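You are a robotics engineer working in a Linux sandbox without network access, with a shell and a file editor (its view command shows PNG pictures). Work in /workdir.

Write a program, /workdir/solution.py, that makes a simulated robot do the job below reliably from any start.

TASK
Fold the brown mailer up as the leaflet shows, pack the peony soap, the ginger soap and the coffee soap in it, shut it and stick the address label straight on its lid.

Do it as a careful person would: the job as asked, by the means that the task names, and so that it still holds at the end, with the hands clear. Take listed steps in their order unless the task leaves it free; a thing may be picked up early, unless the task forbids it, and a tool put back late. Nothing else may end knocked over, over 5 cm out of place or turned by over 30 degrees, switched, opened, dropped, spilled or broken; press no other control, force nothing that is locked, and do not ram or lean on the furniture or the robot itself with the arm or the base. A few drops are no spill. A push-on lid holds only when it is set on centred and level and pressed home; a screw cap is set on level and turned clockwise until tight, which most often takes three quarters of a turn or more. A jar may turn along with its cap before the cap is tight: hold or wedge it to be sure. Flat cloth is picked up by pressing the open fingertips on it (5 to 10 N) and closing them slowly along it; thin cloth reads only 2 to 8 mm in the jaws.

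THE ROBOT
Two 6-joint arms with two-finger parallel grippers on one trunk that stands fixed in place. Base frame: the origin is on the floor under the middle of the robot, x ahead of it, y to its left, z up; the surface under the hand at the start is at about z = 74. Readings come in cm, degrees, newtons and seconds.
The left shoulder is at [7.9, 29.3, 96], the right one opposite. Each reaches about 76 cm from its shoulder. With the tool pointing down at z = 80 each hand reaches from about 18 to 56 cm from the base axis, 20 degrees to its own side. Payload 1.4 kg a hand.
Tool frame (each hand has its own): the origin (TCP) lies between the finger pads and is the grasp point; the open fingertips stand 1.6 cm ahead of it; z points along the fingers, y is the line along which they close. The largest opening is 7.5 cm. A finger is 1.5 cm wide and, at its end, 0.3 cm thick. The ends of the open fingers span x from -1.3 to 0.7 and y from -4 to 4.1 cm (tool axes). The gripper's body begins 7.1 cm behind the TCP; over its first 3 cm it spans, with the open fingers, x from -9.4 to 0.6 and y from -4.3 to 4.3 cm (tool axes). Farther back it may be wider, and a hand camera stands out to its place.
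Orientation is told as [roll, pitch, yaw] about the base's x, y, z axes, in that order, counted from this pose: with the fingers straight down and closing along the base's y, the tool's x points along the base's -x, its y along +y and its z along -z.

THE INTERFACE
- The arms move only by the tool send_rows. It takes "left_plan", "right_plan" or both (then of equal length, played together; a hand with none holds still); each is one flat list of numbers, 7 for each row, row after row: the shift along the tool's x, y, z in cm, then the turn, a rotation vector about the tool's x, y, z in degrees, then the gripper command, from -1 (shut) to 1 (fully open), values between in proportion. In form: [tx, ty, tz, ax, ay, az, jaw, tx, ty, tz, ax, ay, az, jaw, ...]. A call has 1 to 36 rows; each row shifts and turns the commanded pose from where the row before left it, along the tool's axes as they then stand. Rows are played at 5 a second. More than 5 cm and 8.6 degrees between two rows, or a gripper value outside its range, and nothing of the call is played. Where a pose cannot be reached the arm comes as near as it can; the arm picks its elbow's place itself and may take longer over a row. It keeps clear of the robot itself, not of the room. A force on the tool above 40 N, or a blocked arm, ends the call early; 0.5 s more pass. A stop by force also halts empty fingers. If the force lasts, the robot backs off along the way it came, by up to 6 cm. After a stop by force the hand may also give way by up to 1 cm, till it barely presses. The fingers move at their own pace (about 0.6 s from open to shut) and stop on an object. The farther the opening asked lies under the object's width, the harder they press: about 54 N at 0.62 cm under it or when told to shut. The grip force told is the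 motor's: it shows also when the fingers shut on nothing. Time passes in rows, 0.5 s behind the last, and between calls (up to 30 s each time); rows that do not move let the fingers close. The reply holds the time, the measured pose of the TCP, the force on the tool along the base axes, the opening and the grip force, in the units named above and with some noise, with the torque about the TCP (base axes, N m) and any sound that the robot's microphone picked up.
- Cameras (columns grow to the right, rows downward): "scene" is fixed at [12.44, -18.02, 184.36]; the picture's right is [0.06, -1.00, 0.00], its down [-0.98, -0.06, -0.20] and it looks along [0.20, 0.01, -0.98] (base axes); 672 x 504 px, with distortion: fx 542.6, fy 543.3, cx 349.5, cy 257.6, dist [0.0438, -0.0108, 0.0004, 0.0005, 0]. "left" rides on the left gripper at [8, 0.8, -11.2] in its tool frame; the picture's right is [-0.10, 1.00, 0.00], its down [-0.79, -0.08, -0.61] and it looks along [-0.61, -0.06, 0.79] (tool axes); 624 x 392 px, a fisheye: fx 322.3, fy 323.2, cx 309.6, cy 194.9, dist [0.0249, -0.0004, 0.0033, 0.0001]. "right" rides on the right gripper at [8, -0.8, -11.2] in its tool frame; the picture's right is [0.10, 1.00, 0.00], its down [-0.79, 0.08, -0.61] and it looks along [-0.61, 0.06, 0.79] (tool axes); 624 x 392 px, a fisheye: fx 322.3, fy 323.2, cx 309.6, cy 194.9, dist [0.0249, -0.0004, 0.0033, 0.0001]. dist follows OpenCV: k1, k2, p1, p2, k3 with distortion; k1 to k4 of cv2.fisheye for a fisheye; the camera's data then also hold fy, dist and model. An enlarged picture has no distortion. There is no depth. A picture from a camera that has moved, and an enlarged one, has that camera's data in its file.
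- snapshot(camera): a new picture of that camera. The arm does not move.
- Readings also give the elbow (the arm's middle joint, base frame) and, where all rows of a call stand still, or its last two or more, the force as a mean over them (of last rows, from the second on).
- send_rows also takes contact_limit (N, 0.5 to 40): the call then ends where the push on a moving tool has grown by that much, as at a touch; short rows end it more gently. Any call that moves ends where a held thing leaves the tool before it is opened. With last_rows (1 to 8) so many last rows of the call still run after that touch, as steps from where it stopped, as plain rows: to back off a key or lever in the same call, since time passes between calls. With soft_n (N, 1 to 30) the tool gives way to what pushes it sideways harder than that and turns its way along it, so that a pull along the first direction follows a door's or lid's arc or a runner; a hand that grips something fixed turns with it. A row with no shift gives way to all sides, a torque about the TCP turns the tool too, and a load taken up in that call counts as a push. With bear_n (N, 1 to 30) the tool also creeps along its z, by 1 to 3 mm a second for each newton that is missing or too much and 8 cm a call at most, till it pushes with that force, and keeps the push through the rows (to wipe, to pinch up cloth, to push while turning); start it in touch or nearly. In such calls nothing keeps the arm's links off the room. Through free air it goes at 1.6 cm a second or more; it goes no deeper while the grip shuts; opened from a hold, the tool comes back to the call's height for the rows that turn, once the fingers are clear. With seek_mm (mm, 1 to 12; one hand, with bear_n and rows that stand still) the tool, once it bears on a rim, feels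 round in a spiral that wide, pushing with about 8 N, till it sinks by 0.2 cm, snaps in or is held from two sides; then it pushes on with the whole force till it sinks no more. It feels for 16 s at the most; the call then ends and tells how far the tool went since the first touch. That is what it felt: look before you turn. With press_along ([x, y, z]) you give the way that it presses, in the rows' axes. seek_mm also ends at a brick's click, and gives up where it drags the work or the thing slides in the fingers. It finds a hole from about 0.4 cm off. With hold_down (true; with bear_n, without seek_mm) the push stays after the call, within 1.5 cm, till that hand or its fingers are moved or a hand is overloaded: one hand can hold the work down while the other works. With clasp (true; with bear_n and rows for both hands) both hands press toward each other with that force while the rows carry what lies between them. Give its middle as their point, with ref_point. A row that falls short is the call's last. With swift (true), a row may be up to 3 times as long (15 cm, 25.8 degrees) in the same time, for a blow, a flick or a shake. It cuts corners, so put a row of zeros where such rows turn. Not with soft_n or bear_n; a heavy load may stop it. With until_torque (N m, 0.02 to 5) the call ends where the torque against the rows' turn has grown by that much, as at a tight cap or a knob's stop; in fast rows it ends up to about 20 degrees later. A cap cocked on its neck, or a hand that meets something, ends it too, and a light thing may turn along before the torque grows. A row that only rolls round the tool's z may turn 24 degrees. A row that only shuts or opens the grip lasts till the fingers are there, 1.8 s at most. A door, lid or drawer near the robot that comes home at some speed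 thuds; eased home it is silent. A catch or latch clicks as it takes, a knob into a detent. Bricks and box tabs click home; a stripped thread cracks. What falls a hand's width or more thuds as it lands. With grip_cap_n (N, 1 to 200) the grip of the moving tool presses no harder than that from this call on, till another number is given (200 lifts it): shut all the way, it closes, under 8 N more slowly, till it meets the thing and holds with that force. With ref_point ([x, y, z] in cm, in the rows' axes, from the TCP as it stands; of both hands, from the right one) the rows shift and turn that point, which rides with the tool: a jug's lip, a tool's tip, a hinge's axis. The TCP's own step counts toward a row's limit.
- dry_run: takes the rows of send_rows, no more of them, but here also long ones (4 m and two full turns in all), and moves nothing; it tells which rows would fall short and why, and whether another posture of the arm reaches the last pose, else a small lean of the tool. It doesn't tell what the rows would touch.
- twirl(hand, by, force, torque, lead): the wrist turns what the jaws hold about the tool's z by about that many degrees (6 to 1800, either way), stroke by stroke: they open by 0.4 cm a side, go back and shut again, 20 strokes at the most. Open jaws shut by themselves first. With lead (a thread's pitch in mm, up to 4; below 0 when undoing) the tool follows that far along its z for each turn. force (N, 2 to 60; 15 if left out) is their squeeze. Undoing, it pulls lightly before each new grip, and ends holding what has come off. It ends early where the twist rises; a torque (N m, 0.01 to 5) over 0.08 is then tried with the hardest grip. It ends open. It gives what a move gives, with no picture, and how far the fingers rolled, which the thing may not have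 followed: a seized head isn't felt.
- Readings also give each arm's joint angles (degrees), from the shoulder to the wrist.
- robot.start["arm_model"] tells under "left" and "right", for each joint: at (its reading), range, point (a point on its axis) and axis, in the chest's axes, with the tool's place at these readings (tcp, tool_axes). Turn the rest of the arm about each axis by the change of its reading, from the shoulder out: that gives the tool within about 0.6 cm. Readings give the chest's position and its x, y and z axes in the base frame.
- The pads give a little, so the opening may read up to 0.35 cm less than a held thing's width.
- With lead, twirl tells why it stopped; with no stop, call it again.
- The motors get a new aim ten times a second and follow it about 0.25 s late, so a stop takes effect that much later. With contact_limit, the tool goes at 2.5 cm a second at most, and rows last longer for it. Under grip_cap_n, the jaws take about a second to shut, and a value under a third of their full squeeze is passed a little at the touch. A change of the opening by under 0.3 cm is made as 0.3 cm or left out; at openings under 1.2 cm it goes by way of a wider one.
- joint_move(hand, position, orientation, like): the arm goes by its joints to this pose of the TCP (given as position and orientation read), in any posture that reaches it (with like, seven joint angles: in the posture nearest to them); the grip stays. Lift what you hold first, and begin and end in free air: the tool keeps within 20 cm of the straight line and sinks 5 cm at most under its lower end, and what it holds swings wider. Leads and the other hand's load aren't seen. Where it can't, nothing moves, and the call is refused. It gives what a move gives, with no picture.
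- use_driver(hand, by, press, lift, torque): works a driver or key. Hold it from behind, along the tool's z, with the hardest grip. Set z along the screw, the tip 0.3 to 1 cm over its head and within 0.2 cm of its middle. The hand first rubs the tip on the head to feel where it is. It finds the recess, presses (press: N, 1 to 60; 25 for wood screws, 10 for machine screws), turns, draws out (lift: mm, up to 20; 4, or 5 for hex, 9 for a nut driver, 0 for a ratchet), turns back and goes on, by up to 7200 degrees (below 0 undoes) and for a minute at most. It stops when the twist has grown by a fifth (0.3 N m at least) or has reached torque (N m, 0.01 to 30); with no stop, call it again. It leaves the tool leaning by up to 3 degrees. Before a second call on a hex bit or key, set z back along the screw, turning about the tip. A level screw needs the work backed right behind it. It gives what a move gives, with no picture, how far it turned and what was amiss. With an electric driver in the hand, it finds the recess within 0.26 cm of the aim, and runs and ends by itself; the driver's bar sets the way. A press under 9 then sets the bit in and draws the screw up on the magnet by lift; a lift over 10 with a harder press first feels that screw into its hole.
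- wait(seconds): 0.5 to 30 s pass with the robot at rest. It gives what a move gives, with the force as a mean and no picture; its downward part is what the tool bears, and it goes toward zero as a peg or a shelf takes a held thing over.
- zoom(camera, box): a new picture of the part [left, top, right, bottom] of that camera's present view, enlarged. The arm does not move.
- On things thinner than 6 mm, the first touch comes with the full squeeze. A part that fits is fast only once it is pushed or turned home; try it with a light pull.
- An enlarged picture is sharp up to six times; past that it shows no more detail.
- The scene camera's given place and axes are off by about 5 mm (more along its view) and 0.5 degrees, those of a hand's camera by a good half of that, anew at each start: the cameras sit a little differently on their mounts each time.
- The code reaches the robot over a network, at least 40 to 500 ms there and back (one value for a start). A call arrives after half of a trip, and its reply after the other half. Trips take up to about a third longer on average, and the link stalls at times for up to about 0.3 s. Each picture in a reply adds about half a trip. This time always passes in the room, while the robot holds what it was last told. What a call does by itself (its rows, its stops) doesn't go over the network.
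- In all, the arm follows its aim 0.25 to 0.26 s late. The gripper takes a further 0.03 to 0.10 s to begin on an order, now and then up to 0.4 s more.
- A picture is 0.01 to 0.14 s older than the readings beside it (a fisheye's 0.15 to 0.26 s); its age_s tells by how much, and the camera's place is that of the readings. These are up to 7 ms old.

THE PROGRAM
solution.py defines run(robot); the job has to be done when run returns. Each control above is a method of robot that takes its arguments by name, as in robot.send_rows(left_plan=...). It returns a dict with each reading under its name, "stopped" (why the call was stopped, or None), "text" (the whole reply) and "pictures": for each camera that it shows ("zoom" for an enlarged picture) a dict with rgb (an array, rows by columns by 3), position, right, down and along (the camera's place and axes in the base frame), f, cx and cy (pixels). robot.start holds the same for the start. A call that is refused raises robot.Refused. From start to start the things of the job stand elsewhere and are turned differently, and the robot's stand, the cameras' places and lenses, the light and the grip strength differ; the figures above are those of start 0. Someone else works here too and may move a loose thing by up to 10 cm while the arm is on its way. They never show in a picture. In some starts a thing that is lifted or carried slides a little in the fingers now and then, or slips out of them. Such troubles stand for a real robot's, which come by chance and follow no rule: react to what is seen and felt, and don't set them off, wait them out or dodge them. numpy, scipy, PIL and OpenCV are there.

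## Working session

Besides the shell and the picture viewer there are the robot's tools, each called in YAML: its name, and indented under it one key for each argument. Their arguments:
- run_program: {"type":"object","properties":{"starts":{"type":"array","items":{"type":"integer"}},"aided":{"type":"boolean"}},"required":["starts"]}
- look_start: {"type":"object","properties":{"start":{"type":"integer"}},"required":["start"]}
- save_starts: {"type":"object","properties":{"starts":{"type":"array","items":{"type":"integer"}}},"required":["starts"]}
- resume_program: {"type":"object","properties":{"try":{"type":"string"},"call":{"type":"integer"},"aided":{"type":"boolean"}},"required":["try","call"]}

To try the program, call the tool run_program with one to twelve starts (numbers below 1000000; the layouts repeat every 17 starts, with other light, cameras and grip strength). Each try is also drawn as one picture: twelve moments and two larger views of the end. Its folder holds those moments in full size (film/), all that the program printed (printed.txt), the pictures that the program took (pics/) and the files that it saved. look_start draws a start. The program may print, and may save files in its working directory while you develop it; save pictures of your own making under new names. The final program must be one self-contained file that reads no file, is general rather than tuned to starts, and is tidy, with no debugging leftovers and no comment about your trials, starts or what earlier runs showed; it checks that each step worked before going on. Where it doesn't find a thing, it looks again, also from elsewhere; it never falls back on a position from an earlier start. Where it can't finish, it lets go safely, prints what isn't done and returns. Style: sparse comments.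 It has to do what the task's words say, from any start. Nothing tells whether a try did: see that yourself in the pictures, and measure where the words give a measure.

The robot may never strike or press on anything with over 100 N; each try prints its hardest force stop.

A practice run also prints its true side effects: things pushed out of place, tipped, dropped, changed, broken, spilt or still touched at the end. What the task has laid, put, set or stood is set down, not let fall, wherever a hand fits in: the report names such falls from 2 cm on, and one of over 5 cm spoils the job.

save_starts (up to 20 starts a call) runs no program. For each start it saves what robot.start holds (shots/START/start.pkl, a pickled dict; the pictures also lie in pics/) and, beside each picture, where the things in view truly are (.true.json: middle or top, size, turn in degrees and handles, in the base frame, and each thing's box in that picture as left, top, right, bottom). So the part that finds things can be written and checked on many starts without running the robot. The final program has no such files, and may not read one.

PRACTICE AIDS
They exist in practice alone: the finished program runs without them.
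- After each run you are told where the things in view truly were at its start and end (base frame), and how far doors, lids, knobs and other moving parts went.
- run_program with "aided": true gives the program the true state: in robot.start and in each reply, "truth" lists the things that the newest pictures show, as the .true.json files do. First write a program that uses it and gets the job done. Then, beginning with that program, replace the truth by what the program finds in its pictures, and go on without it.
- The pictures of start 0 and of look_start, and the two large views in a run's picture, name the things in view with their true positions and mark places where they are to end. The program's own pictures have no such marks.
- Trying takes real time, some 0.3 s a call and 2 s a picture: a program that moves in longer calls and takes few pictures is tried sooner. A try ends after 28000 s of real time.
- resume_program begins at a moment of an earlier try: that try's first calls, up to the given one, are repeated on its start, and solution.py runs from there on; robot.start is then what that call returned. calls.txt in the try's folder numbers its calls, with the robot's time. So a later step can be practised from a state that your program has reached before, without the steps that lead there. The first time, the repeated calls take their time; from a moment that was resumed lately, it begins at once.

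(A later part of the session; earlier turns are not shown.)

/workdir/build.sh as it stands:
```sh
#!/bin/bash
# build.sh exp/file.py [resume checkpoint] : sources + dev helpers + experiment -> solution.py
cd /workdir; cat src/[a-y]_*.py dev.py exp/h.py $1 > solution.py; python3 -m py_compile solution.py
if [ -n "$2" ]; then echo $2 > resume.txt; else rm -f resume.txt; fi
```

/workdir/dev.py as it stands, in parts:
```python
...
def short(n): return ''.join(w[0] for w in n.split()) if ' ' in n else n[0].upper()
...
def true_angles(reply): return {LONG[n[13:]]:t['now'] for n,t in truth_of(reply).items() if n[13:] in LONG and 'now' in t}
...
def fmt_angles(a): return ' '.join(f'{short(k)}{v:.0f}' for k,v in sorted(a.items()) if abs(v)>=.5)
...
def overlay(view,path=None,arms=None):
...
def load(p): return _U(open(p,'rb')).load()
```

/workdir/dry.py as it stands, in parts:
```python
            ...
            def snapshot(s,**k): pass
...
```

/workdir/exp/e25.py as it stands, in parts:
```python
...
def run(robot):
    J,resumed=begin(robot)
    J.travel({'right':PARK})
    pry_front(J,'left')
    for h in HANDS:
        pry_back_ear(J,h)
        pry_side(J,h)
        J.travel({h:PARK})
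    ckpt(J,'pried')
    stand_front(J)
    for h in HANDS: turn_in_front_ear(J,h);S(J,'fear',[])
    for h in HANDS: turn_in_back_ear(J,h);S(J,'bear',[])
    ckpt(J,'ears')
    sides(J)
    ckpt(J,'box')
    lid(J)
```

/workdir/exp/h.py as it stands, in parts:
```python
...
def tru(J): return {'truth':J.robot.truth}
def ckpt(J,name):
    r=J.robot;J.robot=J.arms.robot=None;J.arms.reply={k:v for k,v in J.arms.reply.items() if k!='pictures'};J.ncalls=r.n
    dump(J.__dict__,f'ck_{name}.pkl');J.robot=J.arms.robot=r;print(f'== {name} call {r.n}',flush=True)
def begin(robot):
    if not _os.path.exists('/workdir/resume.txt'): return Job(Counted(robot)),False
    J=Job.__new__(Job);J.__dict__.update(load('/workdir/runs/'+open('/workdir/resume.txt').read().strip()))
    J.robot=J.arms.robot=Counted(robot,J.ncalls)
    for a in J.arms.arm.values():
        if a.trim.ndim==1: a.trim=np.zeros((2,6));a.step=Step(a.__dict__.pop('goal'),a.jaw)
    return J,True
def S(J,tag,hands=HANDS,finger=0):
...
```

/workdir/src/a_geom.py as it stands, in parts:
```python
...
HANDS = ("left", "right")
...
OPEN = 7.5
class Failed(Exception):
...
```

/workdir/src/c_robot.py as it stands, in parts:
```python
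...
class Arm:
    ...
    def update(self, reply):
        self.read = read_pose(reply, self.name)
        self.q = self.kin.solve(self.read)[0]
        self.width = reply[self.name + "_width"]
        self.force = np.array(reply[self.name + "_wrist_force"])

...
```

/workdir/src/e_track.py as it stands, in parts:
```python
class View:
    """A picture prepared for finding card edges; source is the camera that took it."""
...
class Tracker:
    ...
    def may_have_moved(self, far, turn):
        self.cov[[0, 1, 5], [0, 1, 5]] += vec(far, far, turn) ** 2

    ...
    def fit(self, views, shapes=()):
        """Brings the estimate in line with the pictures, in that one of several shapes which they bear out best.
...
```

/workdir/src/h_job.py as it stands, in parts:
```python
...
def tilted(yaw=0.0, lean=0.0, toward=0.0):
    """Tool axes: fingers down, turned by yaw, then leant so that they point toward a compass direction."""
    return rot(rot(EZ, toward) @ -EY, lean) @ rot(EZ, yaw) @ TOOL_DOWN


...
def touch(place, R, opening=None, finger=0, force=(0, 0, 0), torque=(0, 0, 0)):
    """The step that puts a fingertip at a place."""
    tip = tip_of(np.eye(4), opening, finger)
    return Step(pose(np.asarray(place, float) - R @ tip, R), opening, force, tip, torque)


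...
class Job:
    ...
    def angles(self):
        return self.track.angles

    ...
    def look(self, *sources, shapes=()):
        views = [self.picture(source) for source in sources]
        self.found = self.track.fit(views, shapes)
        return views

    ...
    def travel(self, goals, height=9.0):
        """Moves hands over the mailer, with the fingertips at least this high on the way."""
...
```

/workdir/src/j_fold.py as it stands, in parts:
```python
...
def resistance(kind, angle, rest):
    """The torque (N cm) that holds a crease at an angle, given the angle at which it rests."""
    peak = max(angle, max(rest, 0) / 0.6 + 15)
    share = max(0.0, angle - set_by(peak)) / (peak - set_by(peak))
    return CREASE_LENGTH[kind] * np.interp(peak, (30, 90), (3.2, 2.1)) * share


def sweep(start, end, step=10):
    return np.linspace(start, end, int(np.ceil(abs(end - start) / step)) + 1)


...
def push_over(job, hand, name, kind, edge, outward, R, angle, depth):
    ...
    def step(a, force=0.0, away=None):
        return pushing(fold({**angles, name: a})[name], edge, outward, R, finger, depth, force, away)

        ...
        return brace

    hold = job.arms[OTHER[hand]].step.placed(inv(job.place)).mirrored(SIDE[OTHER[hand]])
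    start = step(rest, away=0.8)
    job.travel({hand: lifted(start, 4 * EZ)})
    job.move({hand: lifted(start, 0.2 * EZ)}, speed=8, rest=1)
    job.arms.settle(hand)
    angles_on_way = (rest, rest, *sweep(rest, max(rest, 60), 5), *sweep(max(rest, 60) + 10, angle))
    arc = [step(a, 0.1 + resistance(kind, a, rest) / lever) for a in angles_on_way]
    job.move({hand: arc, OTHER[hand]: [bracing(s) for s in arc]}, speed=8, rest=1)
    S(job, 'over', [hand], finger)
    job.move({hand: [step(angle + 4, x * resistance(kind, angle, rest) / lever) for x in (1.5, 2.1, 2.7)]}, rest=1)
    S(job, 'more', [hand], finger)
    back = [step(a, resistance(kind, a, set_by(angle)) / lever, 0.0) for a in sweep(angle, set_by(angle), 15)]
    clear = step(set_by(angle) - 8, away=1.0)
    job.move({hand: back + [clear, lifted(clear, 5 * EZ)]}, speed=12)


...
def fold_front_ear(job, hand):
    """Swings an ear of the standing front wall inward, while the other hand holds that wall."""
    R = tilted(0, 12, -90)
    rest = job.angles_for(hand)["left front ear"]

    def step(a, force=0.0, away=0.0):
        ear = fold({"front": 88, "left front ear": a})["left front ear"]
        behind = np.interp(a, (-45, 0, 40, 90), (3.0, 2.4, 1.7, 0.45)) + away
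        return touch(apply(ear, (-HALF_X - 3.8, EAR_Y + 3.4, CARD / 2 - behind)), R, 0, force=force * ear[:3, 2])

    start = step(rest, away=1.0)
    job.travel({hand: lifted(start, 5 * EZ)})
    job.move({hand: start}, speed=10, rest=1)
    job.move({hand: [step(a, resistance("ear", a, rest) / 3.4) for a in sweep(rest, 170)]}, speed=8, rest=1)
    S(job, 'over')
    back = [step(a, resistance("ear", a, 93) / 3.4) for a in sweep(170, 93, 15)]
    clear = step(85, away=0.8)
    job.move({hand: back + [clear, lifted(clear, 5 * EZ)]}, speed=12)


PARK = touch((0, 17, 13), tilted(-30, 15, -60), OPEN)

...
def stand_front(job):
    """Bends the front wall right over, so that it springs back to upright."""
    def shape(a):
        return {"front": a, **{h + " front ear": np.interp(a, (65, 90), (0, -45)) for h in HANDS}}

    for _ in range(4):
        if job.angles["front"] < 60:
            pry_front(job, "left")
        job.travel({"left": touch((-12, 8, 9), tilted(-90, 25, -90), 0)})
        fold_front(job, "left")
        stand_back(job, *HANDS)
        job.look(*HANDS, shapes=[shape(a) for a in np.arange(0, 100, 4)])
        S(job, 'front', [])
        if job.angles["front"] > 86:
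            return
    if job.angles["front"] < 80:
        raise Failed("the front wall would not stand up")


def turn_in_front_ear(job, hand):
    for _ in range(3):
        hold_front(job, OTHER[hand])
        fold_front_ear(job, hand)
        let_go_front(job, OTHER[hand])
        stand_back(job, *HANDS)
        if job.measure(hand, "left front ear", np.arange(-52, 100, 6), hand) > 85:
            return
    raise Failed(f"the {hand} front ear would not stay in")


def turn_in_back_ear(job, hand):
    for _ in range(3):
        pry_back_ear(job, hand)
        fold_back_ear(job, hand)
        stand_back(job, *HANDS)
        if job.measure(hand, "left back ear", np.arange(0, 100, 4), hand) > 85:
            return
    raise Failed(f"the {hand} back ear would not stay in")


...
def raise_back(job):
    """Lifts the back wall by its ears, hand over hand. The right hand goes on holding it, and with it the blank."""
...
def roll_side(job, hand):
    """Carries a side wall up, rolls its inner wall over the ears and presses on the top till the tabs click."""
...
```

resume_program:
  try: "045_start10"
  call: 85
  aided: true

```text
start 10: the program ran to its end; ended at 165 s after 18 calls; force stops 0; side effects: parcel is still touched; picture: runs/046_start10/film.png
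truly, at the start (base frame, cm): brown mailer middle [37.3, -3.3, 74.1], turned -107.0 degrees; peony soap middle [35.1, 31.4, 75.0], turned -165.0 degrees; brown mailer inside top [37.7, -3.4, 74.3], turned -107.0 degrees; ginger soap middle [59.8, 26.1, 75.0], turned -124.0 degrees; coffee soap middle [49.0, 29.2, 75.0], turned -1.0 degrees; address label middle [38.6, -40.0, 81.6], turned -86.0 degrees; brown mailer right outer wall middle [33.2, -16.9, 74.1], turned to -0.0 degrees (shut 90.0, open 0.0); brown mailer front wall middle [28.4, -0.6, 74.1], turned to 0.0 degrees (shut 90.0, open 0.0); brown mailer right front ear middle [24.7, -13.2, 74.1], turned to -0.0 degrees (shut 90.0, open 0.0); brown mailer right wall top middle [32.1, -20.5, 74.1], turned to 0.0 degrees (shut 90.0, open 0.0); brown mailer back wall middle [46.2, -6.0, 74.1], turned to -0.0 degrees (shut 90.0, open 0.0); brown mailer right back ear middle [42.3, -18.5, 74.1], turned to 0.0 degrees (shut 90.0, open 0.0); brown mailer right inner wall middle [31.0, -24.0, 74.1], turned to 0.0 degrees (shut 90.0, open 0.0); brown mailer left front ear middle [32.3, 11.9, 74.1], turned to -0.0 degrees (shut 90.0, open 0.0); brown mailer left outer wall middle [41.4, 10.3, 74.1], turned to -0.0 degrees (shut 90.0, open 0.0); brown mailer right lid wing middle [51.4, -20.3, 74.1], turned to 0.0 degrees (shut 90.0, open 0.0)
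truly, at the end (base frame, cm): brown mailer middle [38.1, -1.7, 74.1], turned -91.0 degrees; peony soap middle [35.1, 31.4, 75.0], turned -165.0 degrees; brown mailer inside top [38.5, -1.7, 74.3], turned -91.0 degrees; ginger soap middle [59.8, 26.1, 75.0], turned -124.0 degrees; coffee soap middle [49.0, 29.2, 75.0], turned -1.0 degrees; address label middle [38.6, -40.0, 81.6], turned -86.0 degrees; brown mailer left outer wall middle [38.3, 12.6, 74.2], turned to 0.1 degrees (shut 90.0, open 0.0); brown mailer back wall middle [47.5, -1.8, 74.1], turned to 0.0 degrees (shut 90.0, open 0.0); brown mailer right back ear middle [47.2, -14.7, 75.2], turned to 23.5 degrees (shut 90.0, open 0.0); brown mailer left front ear middle [30.2, 11.6, 76.6], turned to 0.1 degrees (shut 90.0, open 0.0); brown mailer right outer wall middle [38.0, -15.9, 74.2], turned to 0.2 degrees (shut 90.0, open 0.0); brown mailer left wall top middle [38.4, 16.3, 74.2], turned to -0.7 degrees (shut 90.0, open 0.0); brown mailer left back ear middle [47.5, 11.1, 75.2], turned to 23.0 degrees (shut 90.0, open 0.0); brown mailer front wall middle [30.0, -1.6, 76.6], turned to 47.2 degrees (shut 90.0, open 0.0); brown mailer left inner wall middle [38.4, 19.7, 75.6], turned to 25.2 degrees (shut 90.0, open 0.0); brown mailer right wall top middle [37.9, -19.7, 74.2], turned to -0.9 degrees (shut 90.0, open 0.0)
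truly, parts that move: brown mailer right outer wall turns from 90 (shut) to 0 (open) degrees: -0 at the start, -0.1 to 0.2 on the way, 0.2 at the end; brown mailer front wall turns from 90 (shut) to 0 (open) degrees: 0 at the start, 0 to 78.3 on the way, 47.2 at the end; brown mailer right front ear turns from 90 (shut) to 0 (open) degrees: -0 at the start, -0 to -0 on the way, 0 at the end; brown mailer right wall top turns from 90 (shut) to 0 (open) degrees: 0 at the start, -0.9 to 1.1 on the way, -0.9 at the end; brown mailer back wall turns from 90 (shut) to 0 (open) degrees: -0 at the start, -0.1 to 0.4 on the way, 0 at the end; brown mailer right back ear turns from 90 (shut) to 0 (open) degrees: 0 at the start, 0 to 55.8 on the way, 23.5 at the end; brown mailer right inner wall turns from 90 (shut) to 0 (open) degrees: 0 at the start, 0 to 59.7 on the way, 26.5 at the end; brown mailer left front ear turns from 90 (shut) to 0 (open) degrees: -0 at the start, -0 to 0.1 on the way, 0.1 at the end
a23 l[-10.8 6.5 1.5] e[ 0. -0. 0.1][ 0. -0. 0.] x[ 3. -1. -3.] w5.0 r[ 3.4 1.7 -0.3] e[-0.4 0. -0.6][0. 1. 0.] x[ -2. -2. -17.] w7.5 M[ 0.3 -0.1] -0 F32 rbe24 ri26 
a28 l[-10.4 6.4 1.9] e[ 0.2 -0.1 0.1][-0. -1. 0.] x[3. 0. 1.] w5.0 r[ 3.3 1.7 -0.3] e[-0.5 0.1 -0.6][0. 1. 0.] x[ -3. -2. -17.] w7.5 M[ 0.3 -0.1] -0 F38 
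a37 l[-8.2 6.4 3.8] e[ 1.9 -0.1 1. ][-1. -5. 2.] x[ 5. -1. -1.] w5.0 g2 r[ 3.1 1.7 -0.3] e[-0.7 0. -0.6][0. 1. 0.] x[ -5. -2. -17.] w7.5 M[ 0.3 -0.1] -0 F61 
a46 l[-6.7 6.3 4.5] e[ 2.9 -0.2 1. ][-1. -6. 2.] x[3. 1. 8.] w5.0 g3 r[ 3. 1.6 -0.3] e[-0.8 -0. -0.5][0. 2. 0.] x[ -7. -2. -17.] w7.5 M[ 0.3 -0.1] -0 F78 
a55 l[-1.1 4. 10.1] e[ 7.9 -2.5 6.1][ -7. -17. 4.] x[ 3. -1. -1.] w5.0 r[ 3. 1.6 -0.3] e[-0.8 -0. -0.5][0. 2. 0.] x[ -8. -2. -17.] w7.5 M[ 0.3 -0.1] -0 F50 
a70 l[ 0.3 4.1 10.6] e[ 8.1 -2.4 5.9][ -7. -18. 5.] x[ 0. 0. -1.] w5.0 r[ 3.1 1.7 -0.2] e[-0.7 0. -0.5][0. 2. 0.] x[ -7. -2. -17.] w7.5 M[ 0.3 -0.1] -0 F47 
a90 l[0.3 5.2 9. ] e[ 6.5 -1.3 3.9][ -4. -15. 4.] x[ 0. -0. -2.] w5.0 r[ 3.3 1.6 -0.1] e[-0.5 -0. -0.4][0. 1. 0.] x[ -6. -2. -16.] w7.5 M[ 0.3 -0.1] -0 lbe23 
a110 l[0.8 6.2 7.3] e[ 5.3 -0.3 2.5][ -1. -12. 4.] x[ 0. -0. -2.] w5.0 r[ 3.4 1.6 -0.1] e[-0.4 -0. -0.4][0. 1. 0.] x[ -5. -2. -15.] w7.5 M[ 0.3 -0.1] -0  
a130 l[0.4 7.2 4.7] e[3.3 0.7 0.6][ 1. -7. 3.] x[-0. 0. -0.] w5.0 r[ 3.4 1.6 -0. ] e[-0.4 0. -0.3][0. 1. 0.] x[ -4. -2. -14.] w7.5 M[ 0.2 -0.1] -0  
a150 l[-0.9 8. 1.9] e[ 0.8 1.5 -1. ][ 3. -2. 2.] x[-0. 0. -0.] w5.0 r[ 3.6 1.7 -0.1] e[-0.2 0. -0.3][-0. 1. 1.] x[ -3. -2. -15.] w7.5 M[ 0.2 -0.1] -0 li25 
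a170 l[-1.9 8.3 0.3] e[-0.9 1.8 -1. ][4. 1. 1.] x[ 1. -2. -7.] w4.9 r[ 3.8 1.7 -0. ] e[-0. 0.1 -0.3][-0. 1. 1.] x[ -1. -2. -15.] w7.5 M[ 0.2 -0.1] -0
```

```bash
cd /workdir && python3 - <<'EOF'
p='src/j_fold.py';s=open(p).read()
s=s.replace("np.interp(peak, (30, 90), (3.2, 2.1)) * share","np.interp(peak, (30, 55), (3.2, 1.7)) * share")
s=s.replace("""    arc = [step(a, 0.1 + resistance(kind, a, rest) / lever) for a in angles_on_way]""","""    arc = [step(a, 0.1 + resistance(kind, a, rest) / np.interp(a, (65, 120), (lever + depth, lever))) for a in angles_on_way]""")
s=s.replace("for x in (1.5, 2.1, 2.7)]}, rest=1)","for x in (1.8, 2.6, 3.3)]}, rest=1)")
s=s.replace("""resistance("ear", a, rest) / 3.4) for a in sweep(rest, 170)]""","""resistance("ear", a, rest) / 3.0) for a in sweep(rest, 172)]""")
open(p,'w').write(s)
s=open('exp/e25.py').read()
a=s.index("    J.travel({'right':PARK})\n    pry_front");b=s.index("    stand_front(J)")
open('exp/e27.py','w').write(s[:a]+s[b:])
EOF
./build.sh exp/e27.py 045_start10/ck_pried.pkl
```

```text
(no output)
```

resume_program:
  try: "045_start10"
  call: 85
  aided: true

```text
start 10: the program crashed; ended at 251 s after 51 calls; force stops 0; side effects: none; picture: runs/047_start10/film.png
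truly, at the start (base frame, cm): brown mailer middle [37.3, -3.3, 74.1], turned -107.0 degrees; peony soap middle [35.1, 31.4, 75.0], turned -165.0 degrees; brown mailer inside top [37.7, -3.4, 74.3], turned -107.0 degrees; ginger soap middle [59.8, 26.1, 75.0], turned -124.0 degrees; coffee soap middle [49.0, 29.2, 75.0], turned -1.0 degrees; address label middle [38.6, -40.0, 81.6], turned -86.0 degrees; brown mailer right outer wall middle [33.2, -16.9, 74.1], turned to -0.0 degrees (shut 90.0, open 0.0); brown mailer front wall middle [28.4, -0.6, 74.1], turned to 0.0 degrees (shut 90.0, open 0.0); brown mailer right front ear middle [24.7, -13.2, 74.1], turned to -0.0 degrees (shut 90.0, open 0.0); brown mailer right wall top middle [32.1, -20.5, 74.1], turned to 0.0 degrees (shut 90.0, open 0.0); brown mailer back wall middle [46.2, -6.0, 74.1], turned to -0.0 degrees (shut 90.0, open 0.0); brown mailer right back ear middle [42.3, -18.5, 74.1], turned to 0.0 degrees (shut 90.0, open 0.0); brown mailer right inner wall middle [31.0, -24.0, 74.1], turned to 0.0 degrees (shut 90.0, open 0.0); brown mailer left front ear middle [32.3, 11.9, 74.1], turned to -0.0 degrees (shut 90.0, open 0.0); brown mailer left outer wall middle [41.4, 10.3, 74.1], turned to -0.0 degrees (shut 90.0, open 0.0); brown mailer right lid wing middle [51.4, -20.3, 74.1], turned to 0.0 degrees (shut 90.0, open 0.0)
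truly, at the end (base frame, cm): brown mailer middle [38.3, -1.6, 74.1], turned -92.0 degrees; peony soap middle [35.1, 31.4, 75.0], turned -165.0 degrees; brown mailer inside top [38.7, -1.6, 74.3], turned -92.0 degrees; ginger soap middle [59.8, 26.1, 75.0], turned -124.0 degrees; coffee soap middle [49.0, 29.2, 75.0], turned -1.0 degrees; address label middle [38.6, -40.0, 81.6], turned -86.0 degrees; brown mailer right inner wall middle [37.4, -22.9, 75.6], turned to 26.4 degrees (shut 90.0, open 0.0); brown mailer left inner wall middle [39.1, 19.7, 75.5], turned to 25.1 degrees (shut 90.0, open 0.0); brown mailer right wall top middle [37.6, -19.6, 74.2], turned to -0.8 degrees (shut 90.0, open 0.0); brown mailer left wall top middle [39.0, 16.4, 74.2], turned to -0.6 degrees (shut 90.0, open 0.0); brown mailer right outer wall middle [37.7, -15.8, 74.2], turned to 0.1 degrees (shut 90.0, open 0.0); brown mailer right front ear middle [29.8, -13.8, 77.1], turned to -38.1 degrees (shut 90.0, open 0.0); brown mailer left outer wall middle [38.8, 12.6, 74.2], turned to 0.1 degrees (shut 90.0, open 0.0); brown mailer left front ear middle [30.8, 11.3, 77.1], turned to -37.7 degrees (shut 90.0, open 0.0); brown mailer right back ear middle [46.9, -14.8, 75.2], turned to 23.5 degrees (shut 90.0, open 0.0); brown mailer left back ear middle [47.9, 11.0, 75.2], turned to 23.0 degrees (shut 90.0, open 0.0)
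truly, parts that move: brown mailer right outer wall turns from 90 (shut) to 0 (open) degrees: -0 at the start, -0 to 0.1 on the way, 0.1 at the end; brown mailer front wall turns from 90 (shut) to 0 (open) degrees: 0 at the start, 0 to 161.7 on the way, 81.2 at the end; brown mailer right front ear turns from 90 (shut) to 0 (open) degrees: -0 at the start, -78.5 to -0 on the way, -38.1 at the end; brown mailer right wall top turns from 90 (shut) to 0 (open) degrees: 0 at the start, -0.9 to 0 on the way, -0.8 at the end; brown mailer back wall turns from 90 (shut) to 0 (open) degrees: -0 at the start, -0 to -0 on the way, 0 at the end; brown mailer right back ear turns from 90 (shut) to 0 (open) degrees: 0 at the start, 0 to 23.5 on the way, 23.5 at the end; brown mailer right inner wall turns from 90 (shut) to 0 (open) degrees: 0 at the start, 0 to 26.5 on the way, 26.4 at the end; brown mailer left front ear turns from 90 (shut) to 0 (open) degrees: -0 at the start, -78.5 to 0.1 on the way, -37.7 at the end
over l[-1.5 6.7 2.7] e[-0.4 0.2 1.4][-0. 2. 1.] x[ 6. -5. -22.] w5.0 M[0.5 0.1] -1 F147 lbe23 lfe-26 rbe24 rfe-26 
more l[-1.5 7.3 0.9] e[-0.6 0.8 -0. ][1. 1. 1.] x[ 4. -1. -29.] w4.9 M[0.6 0.1] -1 F162 lfe-78 rfe-78 
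  look97  [378 582] [38.51 -1.44] -2.3 lfe-2/-39 rfe1/-39
front M[-0.1 -0.1] 0 lfe-39 li25 rfe-39 ri26 
over l[-1.9 8.1 0.2] e[-0.8 1.6 -1. ][3. 2. 1.] x[ 1. -1. -6.] w5.0 M[-0.1 -0.1] 0 F83 
more l[-2.3 8.5 -0.1] e[-1.3 2. -1. ][4. 2. 1.] x[ 2. -1. -25.] w4.9 M[-0.1 -0.1] 0  
  look109  [427 574] [38.46 -1.41] -2.4 rfe-1/-38 lfe-1/-38
front M[-0.1 -0.2] 0  
over l[-1.9 8.2 0.3] e[-0.9 1.7 -1. ][3. 2. 1.] x[ 1. -2. -6.] w5.0 M[-0.1 -0.2] 0  
more l[-2.3 8.6 -0.3] e[-1.3 2.1 -1.2][4. 3. 1.] x[ 2. -1. -24.] w5.0 M[-0.1 -0.2] 0  
  look123  [422 579] [38.42 -1.41] -2.4 rfe-2/-38 lfe0/-38
front M[-0.1 -0.2] 0  
over l[-1.8 8. 0.2] e[-0.7 1.5 -1. ][3. 2. 1.] x[ 1. -1. -5.] w5.0 M[-0.1 -0.2] 0 F84 
more l[-2.2 8.5 -0.3] e[-1.2 2. -1.2][4. 3. 1.] x[ 2. -1. -24.] w5.0 M[-0.1 -0.2] 0  
  look136  [433 579] [38.33 -1.46] -2.5 rfe-1/-38 lfe-0/-38
front M[-0. -0.1] 0  
Traceback (most recent call last):
  File "solution.py", line 1541, in run
    stand_front(J)
    ~~~~~~~~~~~^^^
  File "solution.py", line 1183, in stand_front
    raise Failed("the front wall would not stand up")
<run_path>.Failed: the front wall would not stand up
```

```bash
cd /workdir && for r in 041 042 043; do echo "--- $r"; cut -c1-230 runs/${r}_start10/printed.txt | tail -22; done
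```

```text
--- 041
arc l[-0.2 8.4 8.9] e[-0.5 -0.5 0.7][-1. -2. -2.] x[-0. -1. -1.] w4.4 M[ 0.1 -0.1] -0 lbe90 lfe92 li60 lo86 lt8 rbe90 rfe92 
roll l[-0. 6.9 8. ] e[-0.3 0. 0. ][ 1. -2. -1.] x[-2. 0. -0.] w5.0 M[ 0.1 -0.1] -0 li69 lo90 lt12 
roll l[0.1 6.1 5.8] e[-0.5 -0.1 -0.3][ 1. -1. -2.] x[-3. 1. 1.] w5.0 M[ 0.1 -0.1] -0 li100 
roll l[0.4 6.6 3.5] e[-0.8 -0.1 -0.7][ 1. 0. -2.] x[-2. -0. -0.] w4.3 M[ 0.1 -0.1] -0 li127 lt10 
roll l[0.6 7.8 2.9] e[-1.1 -0.2 -0.1][ 1. 0. -1.] x[ 3. -2. -9.] w3.0 g3 M[ 0.1 -0.2] -0 lfe90 li134 lt18 
roll l[1.2 9.3 2.7] e[-0.7 -0.1 0.2][ 0. -1. -1.] x[ 3. -1. -8.] w1.6 g5 M[ 0.3 -0.1] -1 li126 lt44 
== rolled call 211
  !! 212 |stopped in row 3 (left hand): the held thing left the tool; the commanded pose is now the measured one
p2.2 1.3 0 l[1.9 9.7 2.5] e[-0.1 -0. 0.3][ 0. -0. -1.] x[ 3. -1. -6.] w1.2 g4 M[ 0.7 -0. ] -3 li122 lt53 rbe87 rw-2 
p1.6 1.3 0 l[2.1 9.8 2.1] e[ 0.1 -0. 0.5][ 0. -0. 0.] x[ 4. -1. -6.] w1.2 g4 M[ 0.7 -0. ] -3 lt54 
p1.1 1.3 4 l[2.2 9.8 1.4] e[0.2 0. 0.3][-0. -1. 0.] x[ 2. -1. -7.] w1.2 g3 M[ 0.7 -0. ] -3  
p0.8 1.3 12 l[2.1 9.8 1.2] e[ 0.1 -0. 0.4][-0. -1. 0.] x[ 4. -1. -15.] w1.2 M[ 0.7 -0. ] -3 li116 lt61 
p0.7 1.3 20 l[ 1.9 10. 0.9] e[-0.1 0.2 0.2][ 0. -0. 0.] x[ 5. -1. -21.] w1.2 M[ 0.7 -0. ] -3 li109 lt70 
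p0.7 1.3 28 l[ 1.5 10.3 0.4] e[-0.5 0.5 -0.3][1. 1. 0.] x[ 5. -1. -26.] w1.2 M[ 0.7 -0. ] -3  
p0.7 1.0 28 l[ 1.5 10.4 0.4] e[-0.5 0.5 -0.3][1. 1. 0.] x[ 5. -0. -26.] w1.1 g12 M[ 0.7 -0. ] -3  
  !! 220 |stopped in row 1 (left hand): the force on the tool passed its limit at 40 N (the readings are from after the stop); the commanded pose is now the measured one
p0.7 0 28 l[ 2.3 10.2 1.2] e[0. 0. 0.][ 0. -0. -0.] x[-0. 0. -0.] w0.9 g60 M[ 0.7 -0. ] -3  
p0.7 0 0 l[ 2.2 10. 1.2] e[0.2 0.1 0.5][ 1. -1. -0.] x[ 2. -1. -5.] w0.9 g59 M[ 0.7 -0. ] -3  
p1.5 3 0 l[2.1 8.3 1.3] e[ 0.1 -0.6 -0.2][-1. -0. 0.] x[-3. 1. 5.] w3.0 M[ 0.7 -0. ] -3 li101 lt61 
open M[ 0.7 -0. ] -3  
--- 042
  !! 210 |stopped in row 3 (left hand): the held thing left the tool; the commanded pose is now the measured one
roll l[1.3 8. 2.5] e[-1.1 -0.1 -0.6][ 1. 2. -1.] x[ 4. -2. -8.] w2.9 g4 M[ 0.4 -0. ] -2 li132 lt24 rbe88 
  !! 212 |stopped in row 2 (left hand): the held thing left the tool; the commanded pose is now the measured one
roll l[1.9 9.5 2.3] e[-0.8 -0. -0.3][ 1. 2. -1.] x[ 4. -2. -5.] w1.4 g4 M[ 0.7 -0. ] -2 li123 lt50 rw-2 
  !! 214 |stopped in row 2 (left hand): the held thing left the tool; the commanded pose is now the measured one
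p2.0 1.3 5 l[1.9 9.6 1.7] e[-0.8 -0.3 -0.3][ 0. 1. -1.] x[ 5. -0. -10.] w1.4 M[ 0.7 -0. ] -3 lt52 
      lo90.4 lt52.5 li122.1 lfe89.9 lbe90.0 [[40.8, 8.7, 78.0]]
p1.8 1.3 14 l[1.8 9.9 1.3] e[-0.9 -0.1 -0.5][ 1. 2. -1.] x[ 6. -0. -17.] w1.3 M[ 0.7 -0. ] -3 li101 lt78 
      lo89.6 lt78.2 li101.1 lfe89.5 lbe89.5 [[40.8, 8.9, 77.7]]
p1.6 1.3 20 l[1.7 9.9 1.2] e[-1. -0. -0.4][ 1. 2. -1.] x[ 7. -0. -22.] w1.3 M[ 0.7 -0. ] -3 li99 lt81 |heard: click, click
      lo89.6 lt80.9 li98.8 lfe89.5 lbe89.5 [[40.9, 8.9, 77.7]]
p1.5 1.3 24 l[ 1.3 10.2 0.7] e[-1.4 0.2 -0.8][ 1. 3. -1.] x[ 7. -0. -24.] w1.3 M[ 0.7 -0. ] -3 li96 lt84 
      lo89.6 lt84.0 li96.3 lfe89.5 lbe89.5 [[40.9, 8.9, 77.7]]
p1.5 1.3 28 l[ 1.2 10.3 0.5] e[-1.5 0.3 -1. ][ 1. 3. -1.] x[ 7. -0. -27.] w1.3 M[ 0.7 -0. ] -3 li90 lt91 
      lo89.6 lt90.6 li89.8 lfe89.5 lbe89.5 [[40.9, 8.9, 77.6]]
p1.5 0.9 28 l[ 1.2 10.6 0.5] e[-1.5 0.5 -1. ][ 2. 3. -1.] x[ 7. 0. -26.] w0.9 g60 M[ 0.7 -0. ] -3  
      lo90.2 lt90.7 li89.8 lfe89.8 lbe89.8 [[40.9, 8.9, 77.6]]
p1.5 0.9 10 l[ 1.9 10.1 1.3] e[-0.8 -0.1 -0.2][ 1. 2. -1.] x[ 5. -0. -11.] w0.9 g60 M[ 0.7 -0. ] -3  
      lo90.1 lt90.8 li89.6 lfe89.7 lbe89.7 [[40.9, 8.9, 77.6]]
p2.5 3 0 l[3.7 8.9 3.2] e[ 1. -0.2 0.7][-1. -2. 1.] x[-1. 0. 1.] w3.0 M[ 0.7 -0. ] -3  
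      lo89.6 lt89.7 li89.7 lfe89.5 lbe89.5 [[40.9, 8.9, 77.6]]
open M[ 0.7 -0. ] -3  
--- 043
arc l[1.3 8.1 8.9] e[-0.6 -0.7 0.8][-1. -2. -2.] x[ 0. -1. -1.] w4.4 M[0.4 0.1] -2 lbe90 lfe92 li55 lo90 lt7 rbe88 rfe92 
roll l[2.3 6.6 4.2] e[-0. -0.1 -0.1][ 1. -2. -1.] x[ 0. -2. -6.] w4.4 M[ 0.5 -0. ] -2 li120 lt10 
roll l[2.6 9.6 3.1] e[ 0.1 -0.2 1.1][ 1. -3. -1.] x[ 9. -2. -20.] w1.4 g8 M[ 0.5 -0. ] -2 lfe90 li126 lt47 
  !! 209 |stopped in row 4 (left hand): the held thing left the tool; the commanded pose is now the measured one
press l[ 2.3 10. 1.6] e[-0.2 0.1 -0.1][ 0. -1. 0.] x[ 4. -0. -21.] w1.2 M[ 0.5 -0. ] -2 li111 lt65 rw-2 
press l[ 1.8 10.2 1. ] e[-0.6 0.3 -0.7][1. 1. 0.] x[ 4. -0. -22.] w1.2 M[ 0.5 -0. ] -2 li107 lt70 rbe86 
press l[ 1.8 10.3 0.9] e[-0.7 0.4 -0.8][1. 1. 0.] x[ 4. -0. -23.] w1.2 M[ 0.5 -0. ] -2  
Traceback (most recent call last):
  File "solution.py", line 1360, in run
    roll_side(J,'left')
    ~~~~~~~~~^^^^^^^^^^
  File "solution.py", line 1225, in roll_side
    raise Failed(f"the {hand} side did not lock")
<run_path>.Failed: the left side did not lock
```

```bash
cd /workdir && python3 - <<'EOF'
p='src/j_fold.py';s=open(p).read()
s=s.replace("""        if job.angles["front"] > 86:
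            return
    if job.angles["front"] < 80:
        raise Failed("the front wall would not stand up")""","""        if job.angles["front"] > 72:
            return
    raise Failed("the front wall would not stand up")""")
s=s.replace("np.arange(-52, 100, 6), hand) > 85","np.arange(-52, 100, 6), hand) > 78").replace("np.arange(0, 100, 4), hand) > 85","np.arange(0, 100, 4), hand) > 78")
open(p,'w').write(s)
EOF
cat > exp/e28.py <<'EOF'
def allang(J,tag,srcs=('scene','left','right')):
    a={}
    for s in srcs:
        J.robot.snapshot(camera=s);a.update(true_angles(tru(J)))
    print('   ',tag,' '.join(f'{short(k)}{v:.1f}' for k,v in sorted(a.items())),flush=True)
def run(robot):
    J,resumed=begin(robot)
    stand_front(J)
    for h in HANDS: turn_in_front_ear(J,h);S(J,'fear',[])
    for h in HANDS: turn_in_back_ear(J,h);S(J,'bear',[])
    ckpt(J,'ears')
    raise_back(J)
    J.travel({'left':touch((-1,19,11),tilted(-30,27,-40),0)})
    J.track.may_have_moved(.4,1.5);J.look('left');S(J,'alone',['right'])
    allang(J,'before')
    ckpt(J,'back')
    try: roll_side(J,'left')
    except Failed as e: print(e)
    allang(J,'after')
    ckpt(J,'pressed')
EOF
./build.sh exp/e28.py 045_start10/ck_pried.pkl
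```

```text
(no output)
```

resume_program:
  try: "045_start10"
  call: 85
  aided: true

```text
start 10: the program crashed; ended at 252 s after 51 calls; force stops 0; side effects: none; picture: runs/048_start10/film.png
truly, at the start (base frame, cm): brown mailer middle [37.3, -3.3, 74.1], turned -107.0 degrees; peony soap middle [35.1, 31.4, 75.0], turned -165.0 degrees; brown mailer inside top [37.7, -3.4, 74.3], turned -107.0 degrees; ginger soap middle [59.8, 26.1, 75.0], turned -124.0 degrees; coffee soap middle [49.0, 29.2, 75.0], turned -1.0 degrees; address label middle [38.6, -40.0, 81.6], turned -86.0 degrees; brown mailer right outer wall middle [33.2, -16.9, 74.1], turned to -0.0 degrees (shut 90.0, open 0.0); brown mailer front wall middle [28.4, -0.6, 74.1], turned to 0.0 degrees (shut 90.0, open 0.0); brown mailer right front ear middle [24.7, -13.2, 74.1], turned to -0.0 degrees (shut 90.0, open 0.0); brown mailer right wall top middle [32.1, -20.5, 74.1], turned to 0.0 degrees (shut 90.0, open 0.0); brown mailer back wall middle [46.2, -6.0, 74.1], turned to -0.0 degrees (shut 90.0, open 0.0); brown mailer right back ear middle [42.3, -18.5, 74.1], turned to 0.0 degrees (shut 90.0, open 0.0); brown mailer right inner wall middle [31.0, -24.0, 74.1], turned to 0.0 degrees (shut 90.0, open 0.0); brown mailer left front ear middle [32.3, 11.9, 74.1], turned to -0.0 degrees (shut 90.0, open 0.0); brown mailer left outer wall middle [41.4, 10.3, 74.1], turned to -0.0 degrees (shut 90.0, open 0.0); brown mailer right lid wing middle [51.4, -20.3, 74.1], turned to 0.0 degrees (shut 90.0, open 0.0)
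truly, at the end (base frame, cm): brown mailer middle [38.3, -1.6, 74.2], turned -92.0 degrees; peony soap middle [35.1, 31.4, 75.0], turned -165.0 degrees; brown mailer inside top [38.7, -1.6, 74.3], turned -92.0 degrees; ginger soap middle [59.8, 26.1, 75.0], turned -124.0 degrees; coffee soap middle [49.0, 29.2, 75.0], turned -1.0 degrees; address label middle [38.6, -40.0, 81.6], turned -86.0 degrees; brown mailer right inner wall middle [37.5, -22.9, 75.6], turned to 26.4 degrees (shut 90.0, open 0.0); brown mailer left inner wall middle [39.0, 19.7, 75.5], turned to 25.1 degrees (shut 90.0, open 0.0); brown mailer right wall top middle [37.6, -19.6, 74.2], turned to -0.8 degrees (shut 90.0, open 0.0); brown mailer left wall top middle [38.9, 16.4, 74.2], turned to -0.6 degrees (shut 90.0, open 0.0); brown mailer right front ear middle [29.8, -13.9, 77.1], turned to -38.2 degrees (shut 90.0, open 0.0); brown mailer right outer wall middle [37.8, -15.9, 74.2], turned to 0.1 degrees (shut 90.0, open 0.0); brown mailer left outer wall middle [38.8, 12.6, 74.2], turned to 0.1 degrees (shut 90.0, open 0.0); brown mailer left front ear middle [30.7, 11.2, 77.1], turned to -37.6 degrees (shut 90.0, open 0.0); brown mailer left back ear middle [47.9, 11.0, 75.2], turned to 23.0 degrees (shut 90.0, open 0.0); brown mailer right back ear middle [47.0, -14.8, 75.2], turned to 23.5 degrees (shut 90.0, open 0.0)
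truly, parts that move: brown mailer right outer wall turns from 90 (shut) to 0 (open) degrees: -0 at the start, -0 to 0.2 on the way, 0.1 at the end; brown mailer front wall turns from 90 (shut) to 0 (open) degrees: 0 at the start, 0 to 161.6 on the way, 81.3 at the end; brown mailer right front ear turns from 90 (shut) to 0 (open) degrees: -0 at the start, -78.3 to -0 on the way, -38.2 at the end; brown mailer right wall top turns from 90 (shut) to 0 (open) degrees: 0 at the start, -0.9 to 0 on the way, -0.8 at the end; brown mailer back wall turns from 90 (shut) to 0 (open) degrees: -0 at the start, -0 to -0 on the way, 0 at the end; brown mailer right back ear turns from 90 (shut) to 0 (open) degrees: 0 at the start, 0 to 23.5 on the way, 23.5 at the end; brown mailer right inner wall turns from 90 (shut) to 0 (open) degrees: 0 at the start, 0 to 26.5 on the way, 26.4 at the end; brown mailer left front ear turns from 90 (shut) to 0 (open) degrees: -0 at the start, -78.3 to 0.1 on the way, -37.6 at the end
over l[-1.5 6.7 2.7] e[-0.4 0.2 1.4][-0. 2. 1.] x[ 7. -5. -22.] w5.0 M[0.5 0.1] -1 F147 lbe23 lfe-26 rbe24 rfe-26 
more l[-1.6 7.3 0.9] e[-0.6 0.8 0. ][1. 1. 1.] x[ 4. -1. -29.] w4.9 M[0.5 0.1] -1 F162 lfe-78 rfe-78 
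  look97  [406 579] [38.49 -1.46] -2.1 lfe-1/-38 rfe0/-38
front M[-0.1 -0.1] 0 lfe-38 li25 rfe-38 ri26 
over l[-2. 8. 0.2] e[-0.9 1.5 -1. ][3. 2. 1.] x[ 0. -1. -5.] w5.0 M[-0.1 -0.1] 0 F83 
more l[-2.3 8.5 -0.1] e[-1.3 2. -1. ][4. 2. 1.] x[ 2. -1. -25.] w5.0 M[-0.1 -0.1] 0  
  look109  [434 576] [38.44 -1.43] -2.2 rfe-2/-38 lfe0/-38
front M[-0.1 -0.2] 0  
over l[-1.8 8.1 0.3] e[-0.7 1.6 -1. ][3. 2. 1.] x[ 1. -1. -6.] w5.0 M[-0.1 -0.2] 0  
more l[-2.3 8.6 -0.4] e[-1.3 2.1 -1.3][4. 2. 1.] x[ 1. -0. -23.] w5.0 M[-0.1 -0.2] 0  
  look122  [435 580] [38.36 -1.46] -2.3 rfe-1/-38 lfe0/-38
front M[-0.1 -0.1] 0  
over l[-1.7 8.1 0.3] e[-0.7 1.6 -1. ][3. 2. 1.] x[ 1. -1. -6.] w5.0 M[-0.1 -0.1] 0  
more l[-2.1 8.6 -0.4] e[-1.2 2.1 -1.3][4. 2. 1.] x[ 2. -1. -23.] w5.0 M[-0.1 -0.1] 0  
  look136  [416 580] [38.34 -1.51] -2.3 rfe-1/-38 lfe1/-38
front M[-0. -0.1] 0  
Traceback (most recent call last):
  File "solution.py", line 1519, in run
    stand_front(J)
    ~~~~~~~~~~~^^^
  File "solution.py", line 1182, in stand_front
    raise Failed("the front wall would not stand up")
<run_path>.Failed: the front wall would not stand up
```

```bash
cd /workdir && cat relook.py off.py | cut -c1-220; cat > t4.py <<'EOF'
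exec(open('/workdir/off.py').read())
import sys
L=load(sys.argv[1]);T=L['track'];views=[View(s,p,T.arms) for s,p in L['raw'].items()]
f=T.fit(views,L['shapes']);print(np.round(T.scores),{k:round(v) for k,v in T.angles.items()});print(fmt_angles(true_angles({'truth':L['truth']})))
cv2.imwrite('pics/o.png',np.vstack([overlay(v) for v in views])[...,::-1])
EOF
python3 t4.py runs/048_start10/look_097.pkl
```

```text
# replays logged looks: python3 relook.py run/look_x.pkl [crease lo hi]
import sys,time,copy
exec(open('/workdir/off.py').read())
def relook(path,shapes=None,truth_for_others=True):
    L=load(path);T=L['track'];ta=true_angles(L)
    if shapes is None: shapes=L.get('shapes',())
    if truth_for_others: T.expect({k:v for k,v in ta.items() if not shapes or k not in shapes[0]},1.5)
    V=[View(s,p,T.arms) for s,p in L['raw'].items()]
    t=time.time();f=T.fit(V,shapes)
    return T,V,f,ta,time.time()-t
if __name__=='__main__':
    import glob
    for path in sorted(glob.glob('runs/0[23]*/look_*.pkl')):
        if path<'runs/024': continue
        try: ta=true_angles(load(path))
        except Exception as e: continue
        for n,v in ta.items():
            if abs(v)>5 or (n in('front',) and path.startswith('runs/028')):
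                an=[0]+list(np.arange(-6,120,3))
                T,V,f,ta_,dt=relook(path,[{n:a} for a in an]);sc=np.array(T.scores);b=an[sc.argmax()]
                far=sc[np.abs(np.array(an)-b)>10].max()
                print(path[5:8],path[-7:-4],[v.source[0] for v in V],n,'true %.0f scan %.0f fit %.1f margin %.1f'%(v,b,T.angles[n],sc.max()-far),f[n],'%.1fs'%dt,'BAD' if abs(T.angles[n]-v)>4 else '')
import glob,pickle
for _f in sorted(glob.glob('/workdir/src/[a-y]_*.py'))+['/workdir/dev.py']: exec(compile(open(_f).read(),_f,'exec'))
class FakeRobot:
    def __init__(s,i): s.start=pickle.load(open(f'/workdir/shots/{i}/start.pkl','rb'))
[194. 195. 195. 196. 196. 196. 196. 196. 255. 257. 257. 258. 264. 277. 287. 290. 283. 256. 245. 238. 261. 280. 255. 245. 251.] {'front': 58, 'back': 0, 'lid': 0, 'tuck': 0, 'left outer': 0, 'left top': 0, 'left inner': 24, 'left front ear': -1, 'left back ear': 21, 'left wing': 0, 'right outer': 0, 'right top': 0, 'right inner': 26, 'right front ear': 0, 'right back ear': 23, 'right wing': 0}
lbe23 lfe-38 li25 lt-1 rbe24 rfe-38 ri26 rt-1
```

View /workdir/pics/o.png

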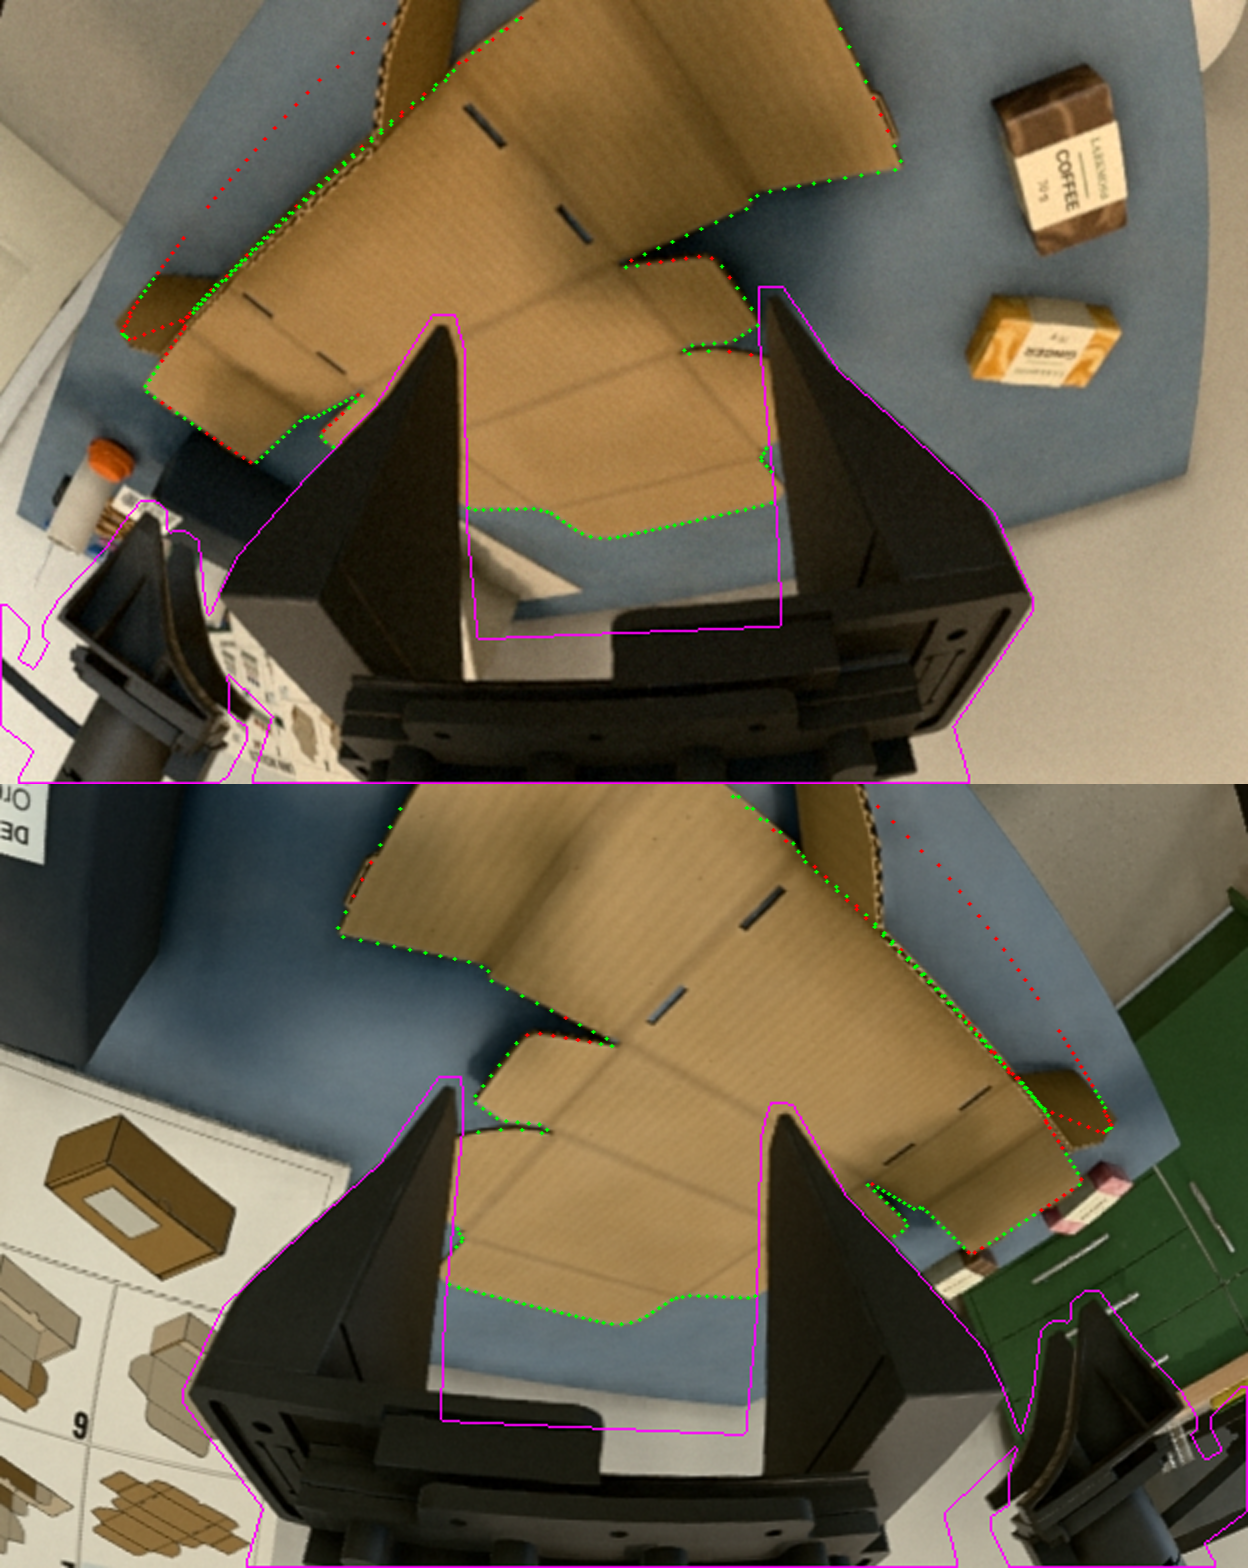

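```bash
cd /workdir && python3 - <<'EOF'
p='src/j_fold.py';s=open(p).read()
s=s.replace("PARK = touch((0, 17, 13), tilted(-30, 15, -60), OPEN)","PARK = touch((2, 16, 13), tilted(-80, 22, -85), OPEN)")
open(p,'w').write(s)
s=open('exp/e28.py').read()
s=s.replace("    stand_front(J)\n","    stand_front(J);ckpt(J,'front')\n")
open('exp/e28.py','w').write(s)
EOF
python3 dry.py exp/e28.py 045_start10/ck_pried.pkl 2>&1 | grep -E '!!|hands|Error' | head; ./build.sh exp/e28.py 045_start10/ck_pried.pkl
```

```text
    l n24 m31 F/tipB:-0.3 F/rootB:0.7 | r n24 m48  hands 3.7
    l n4 m52  hands 3.6
    l n24 m48 lfe/tipB:-0.3 lfe/tipA:-0.3 lfe/rootA:0.3 lfe/rootB:0.3 F/rootB:0.5 hands 4.5
    r n24 m44 rfe/tipA:-0.3 rfe/tipB:-0.3 rfe/rootB:0.3 rfe/rootA:0.3 F/rootA:0.5 hands 4.5
    l n24 m68 lbe/tipA:-0.3 F/cam:0.6 lfe/cam:0.7 | r n24 m52 rfe/rootB:0.7 hands 3.3
    l n4 m72 F/cam:0.5 lfe/cam:0.6 hands 3.2
    r n24 m65 rbe/tipB:-0.3 F/cam:0.6 rfe/cam:0.7 rbe/rootB:1.0 | l n24 m42 lfe/rootA:0.7 lbe/rootA:0.8 hands 3.3
    r n4 m72 F/cam:0.5 rfe/cam:0.6 hands 3.2
```

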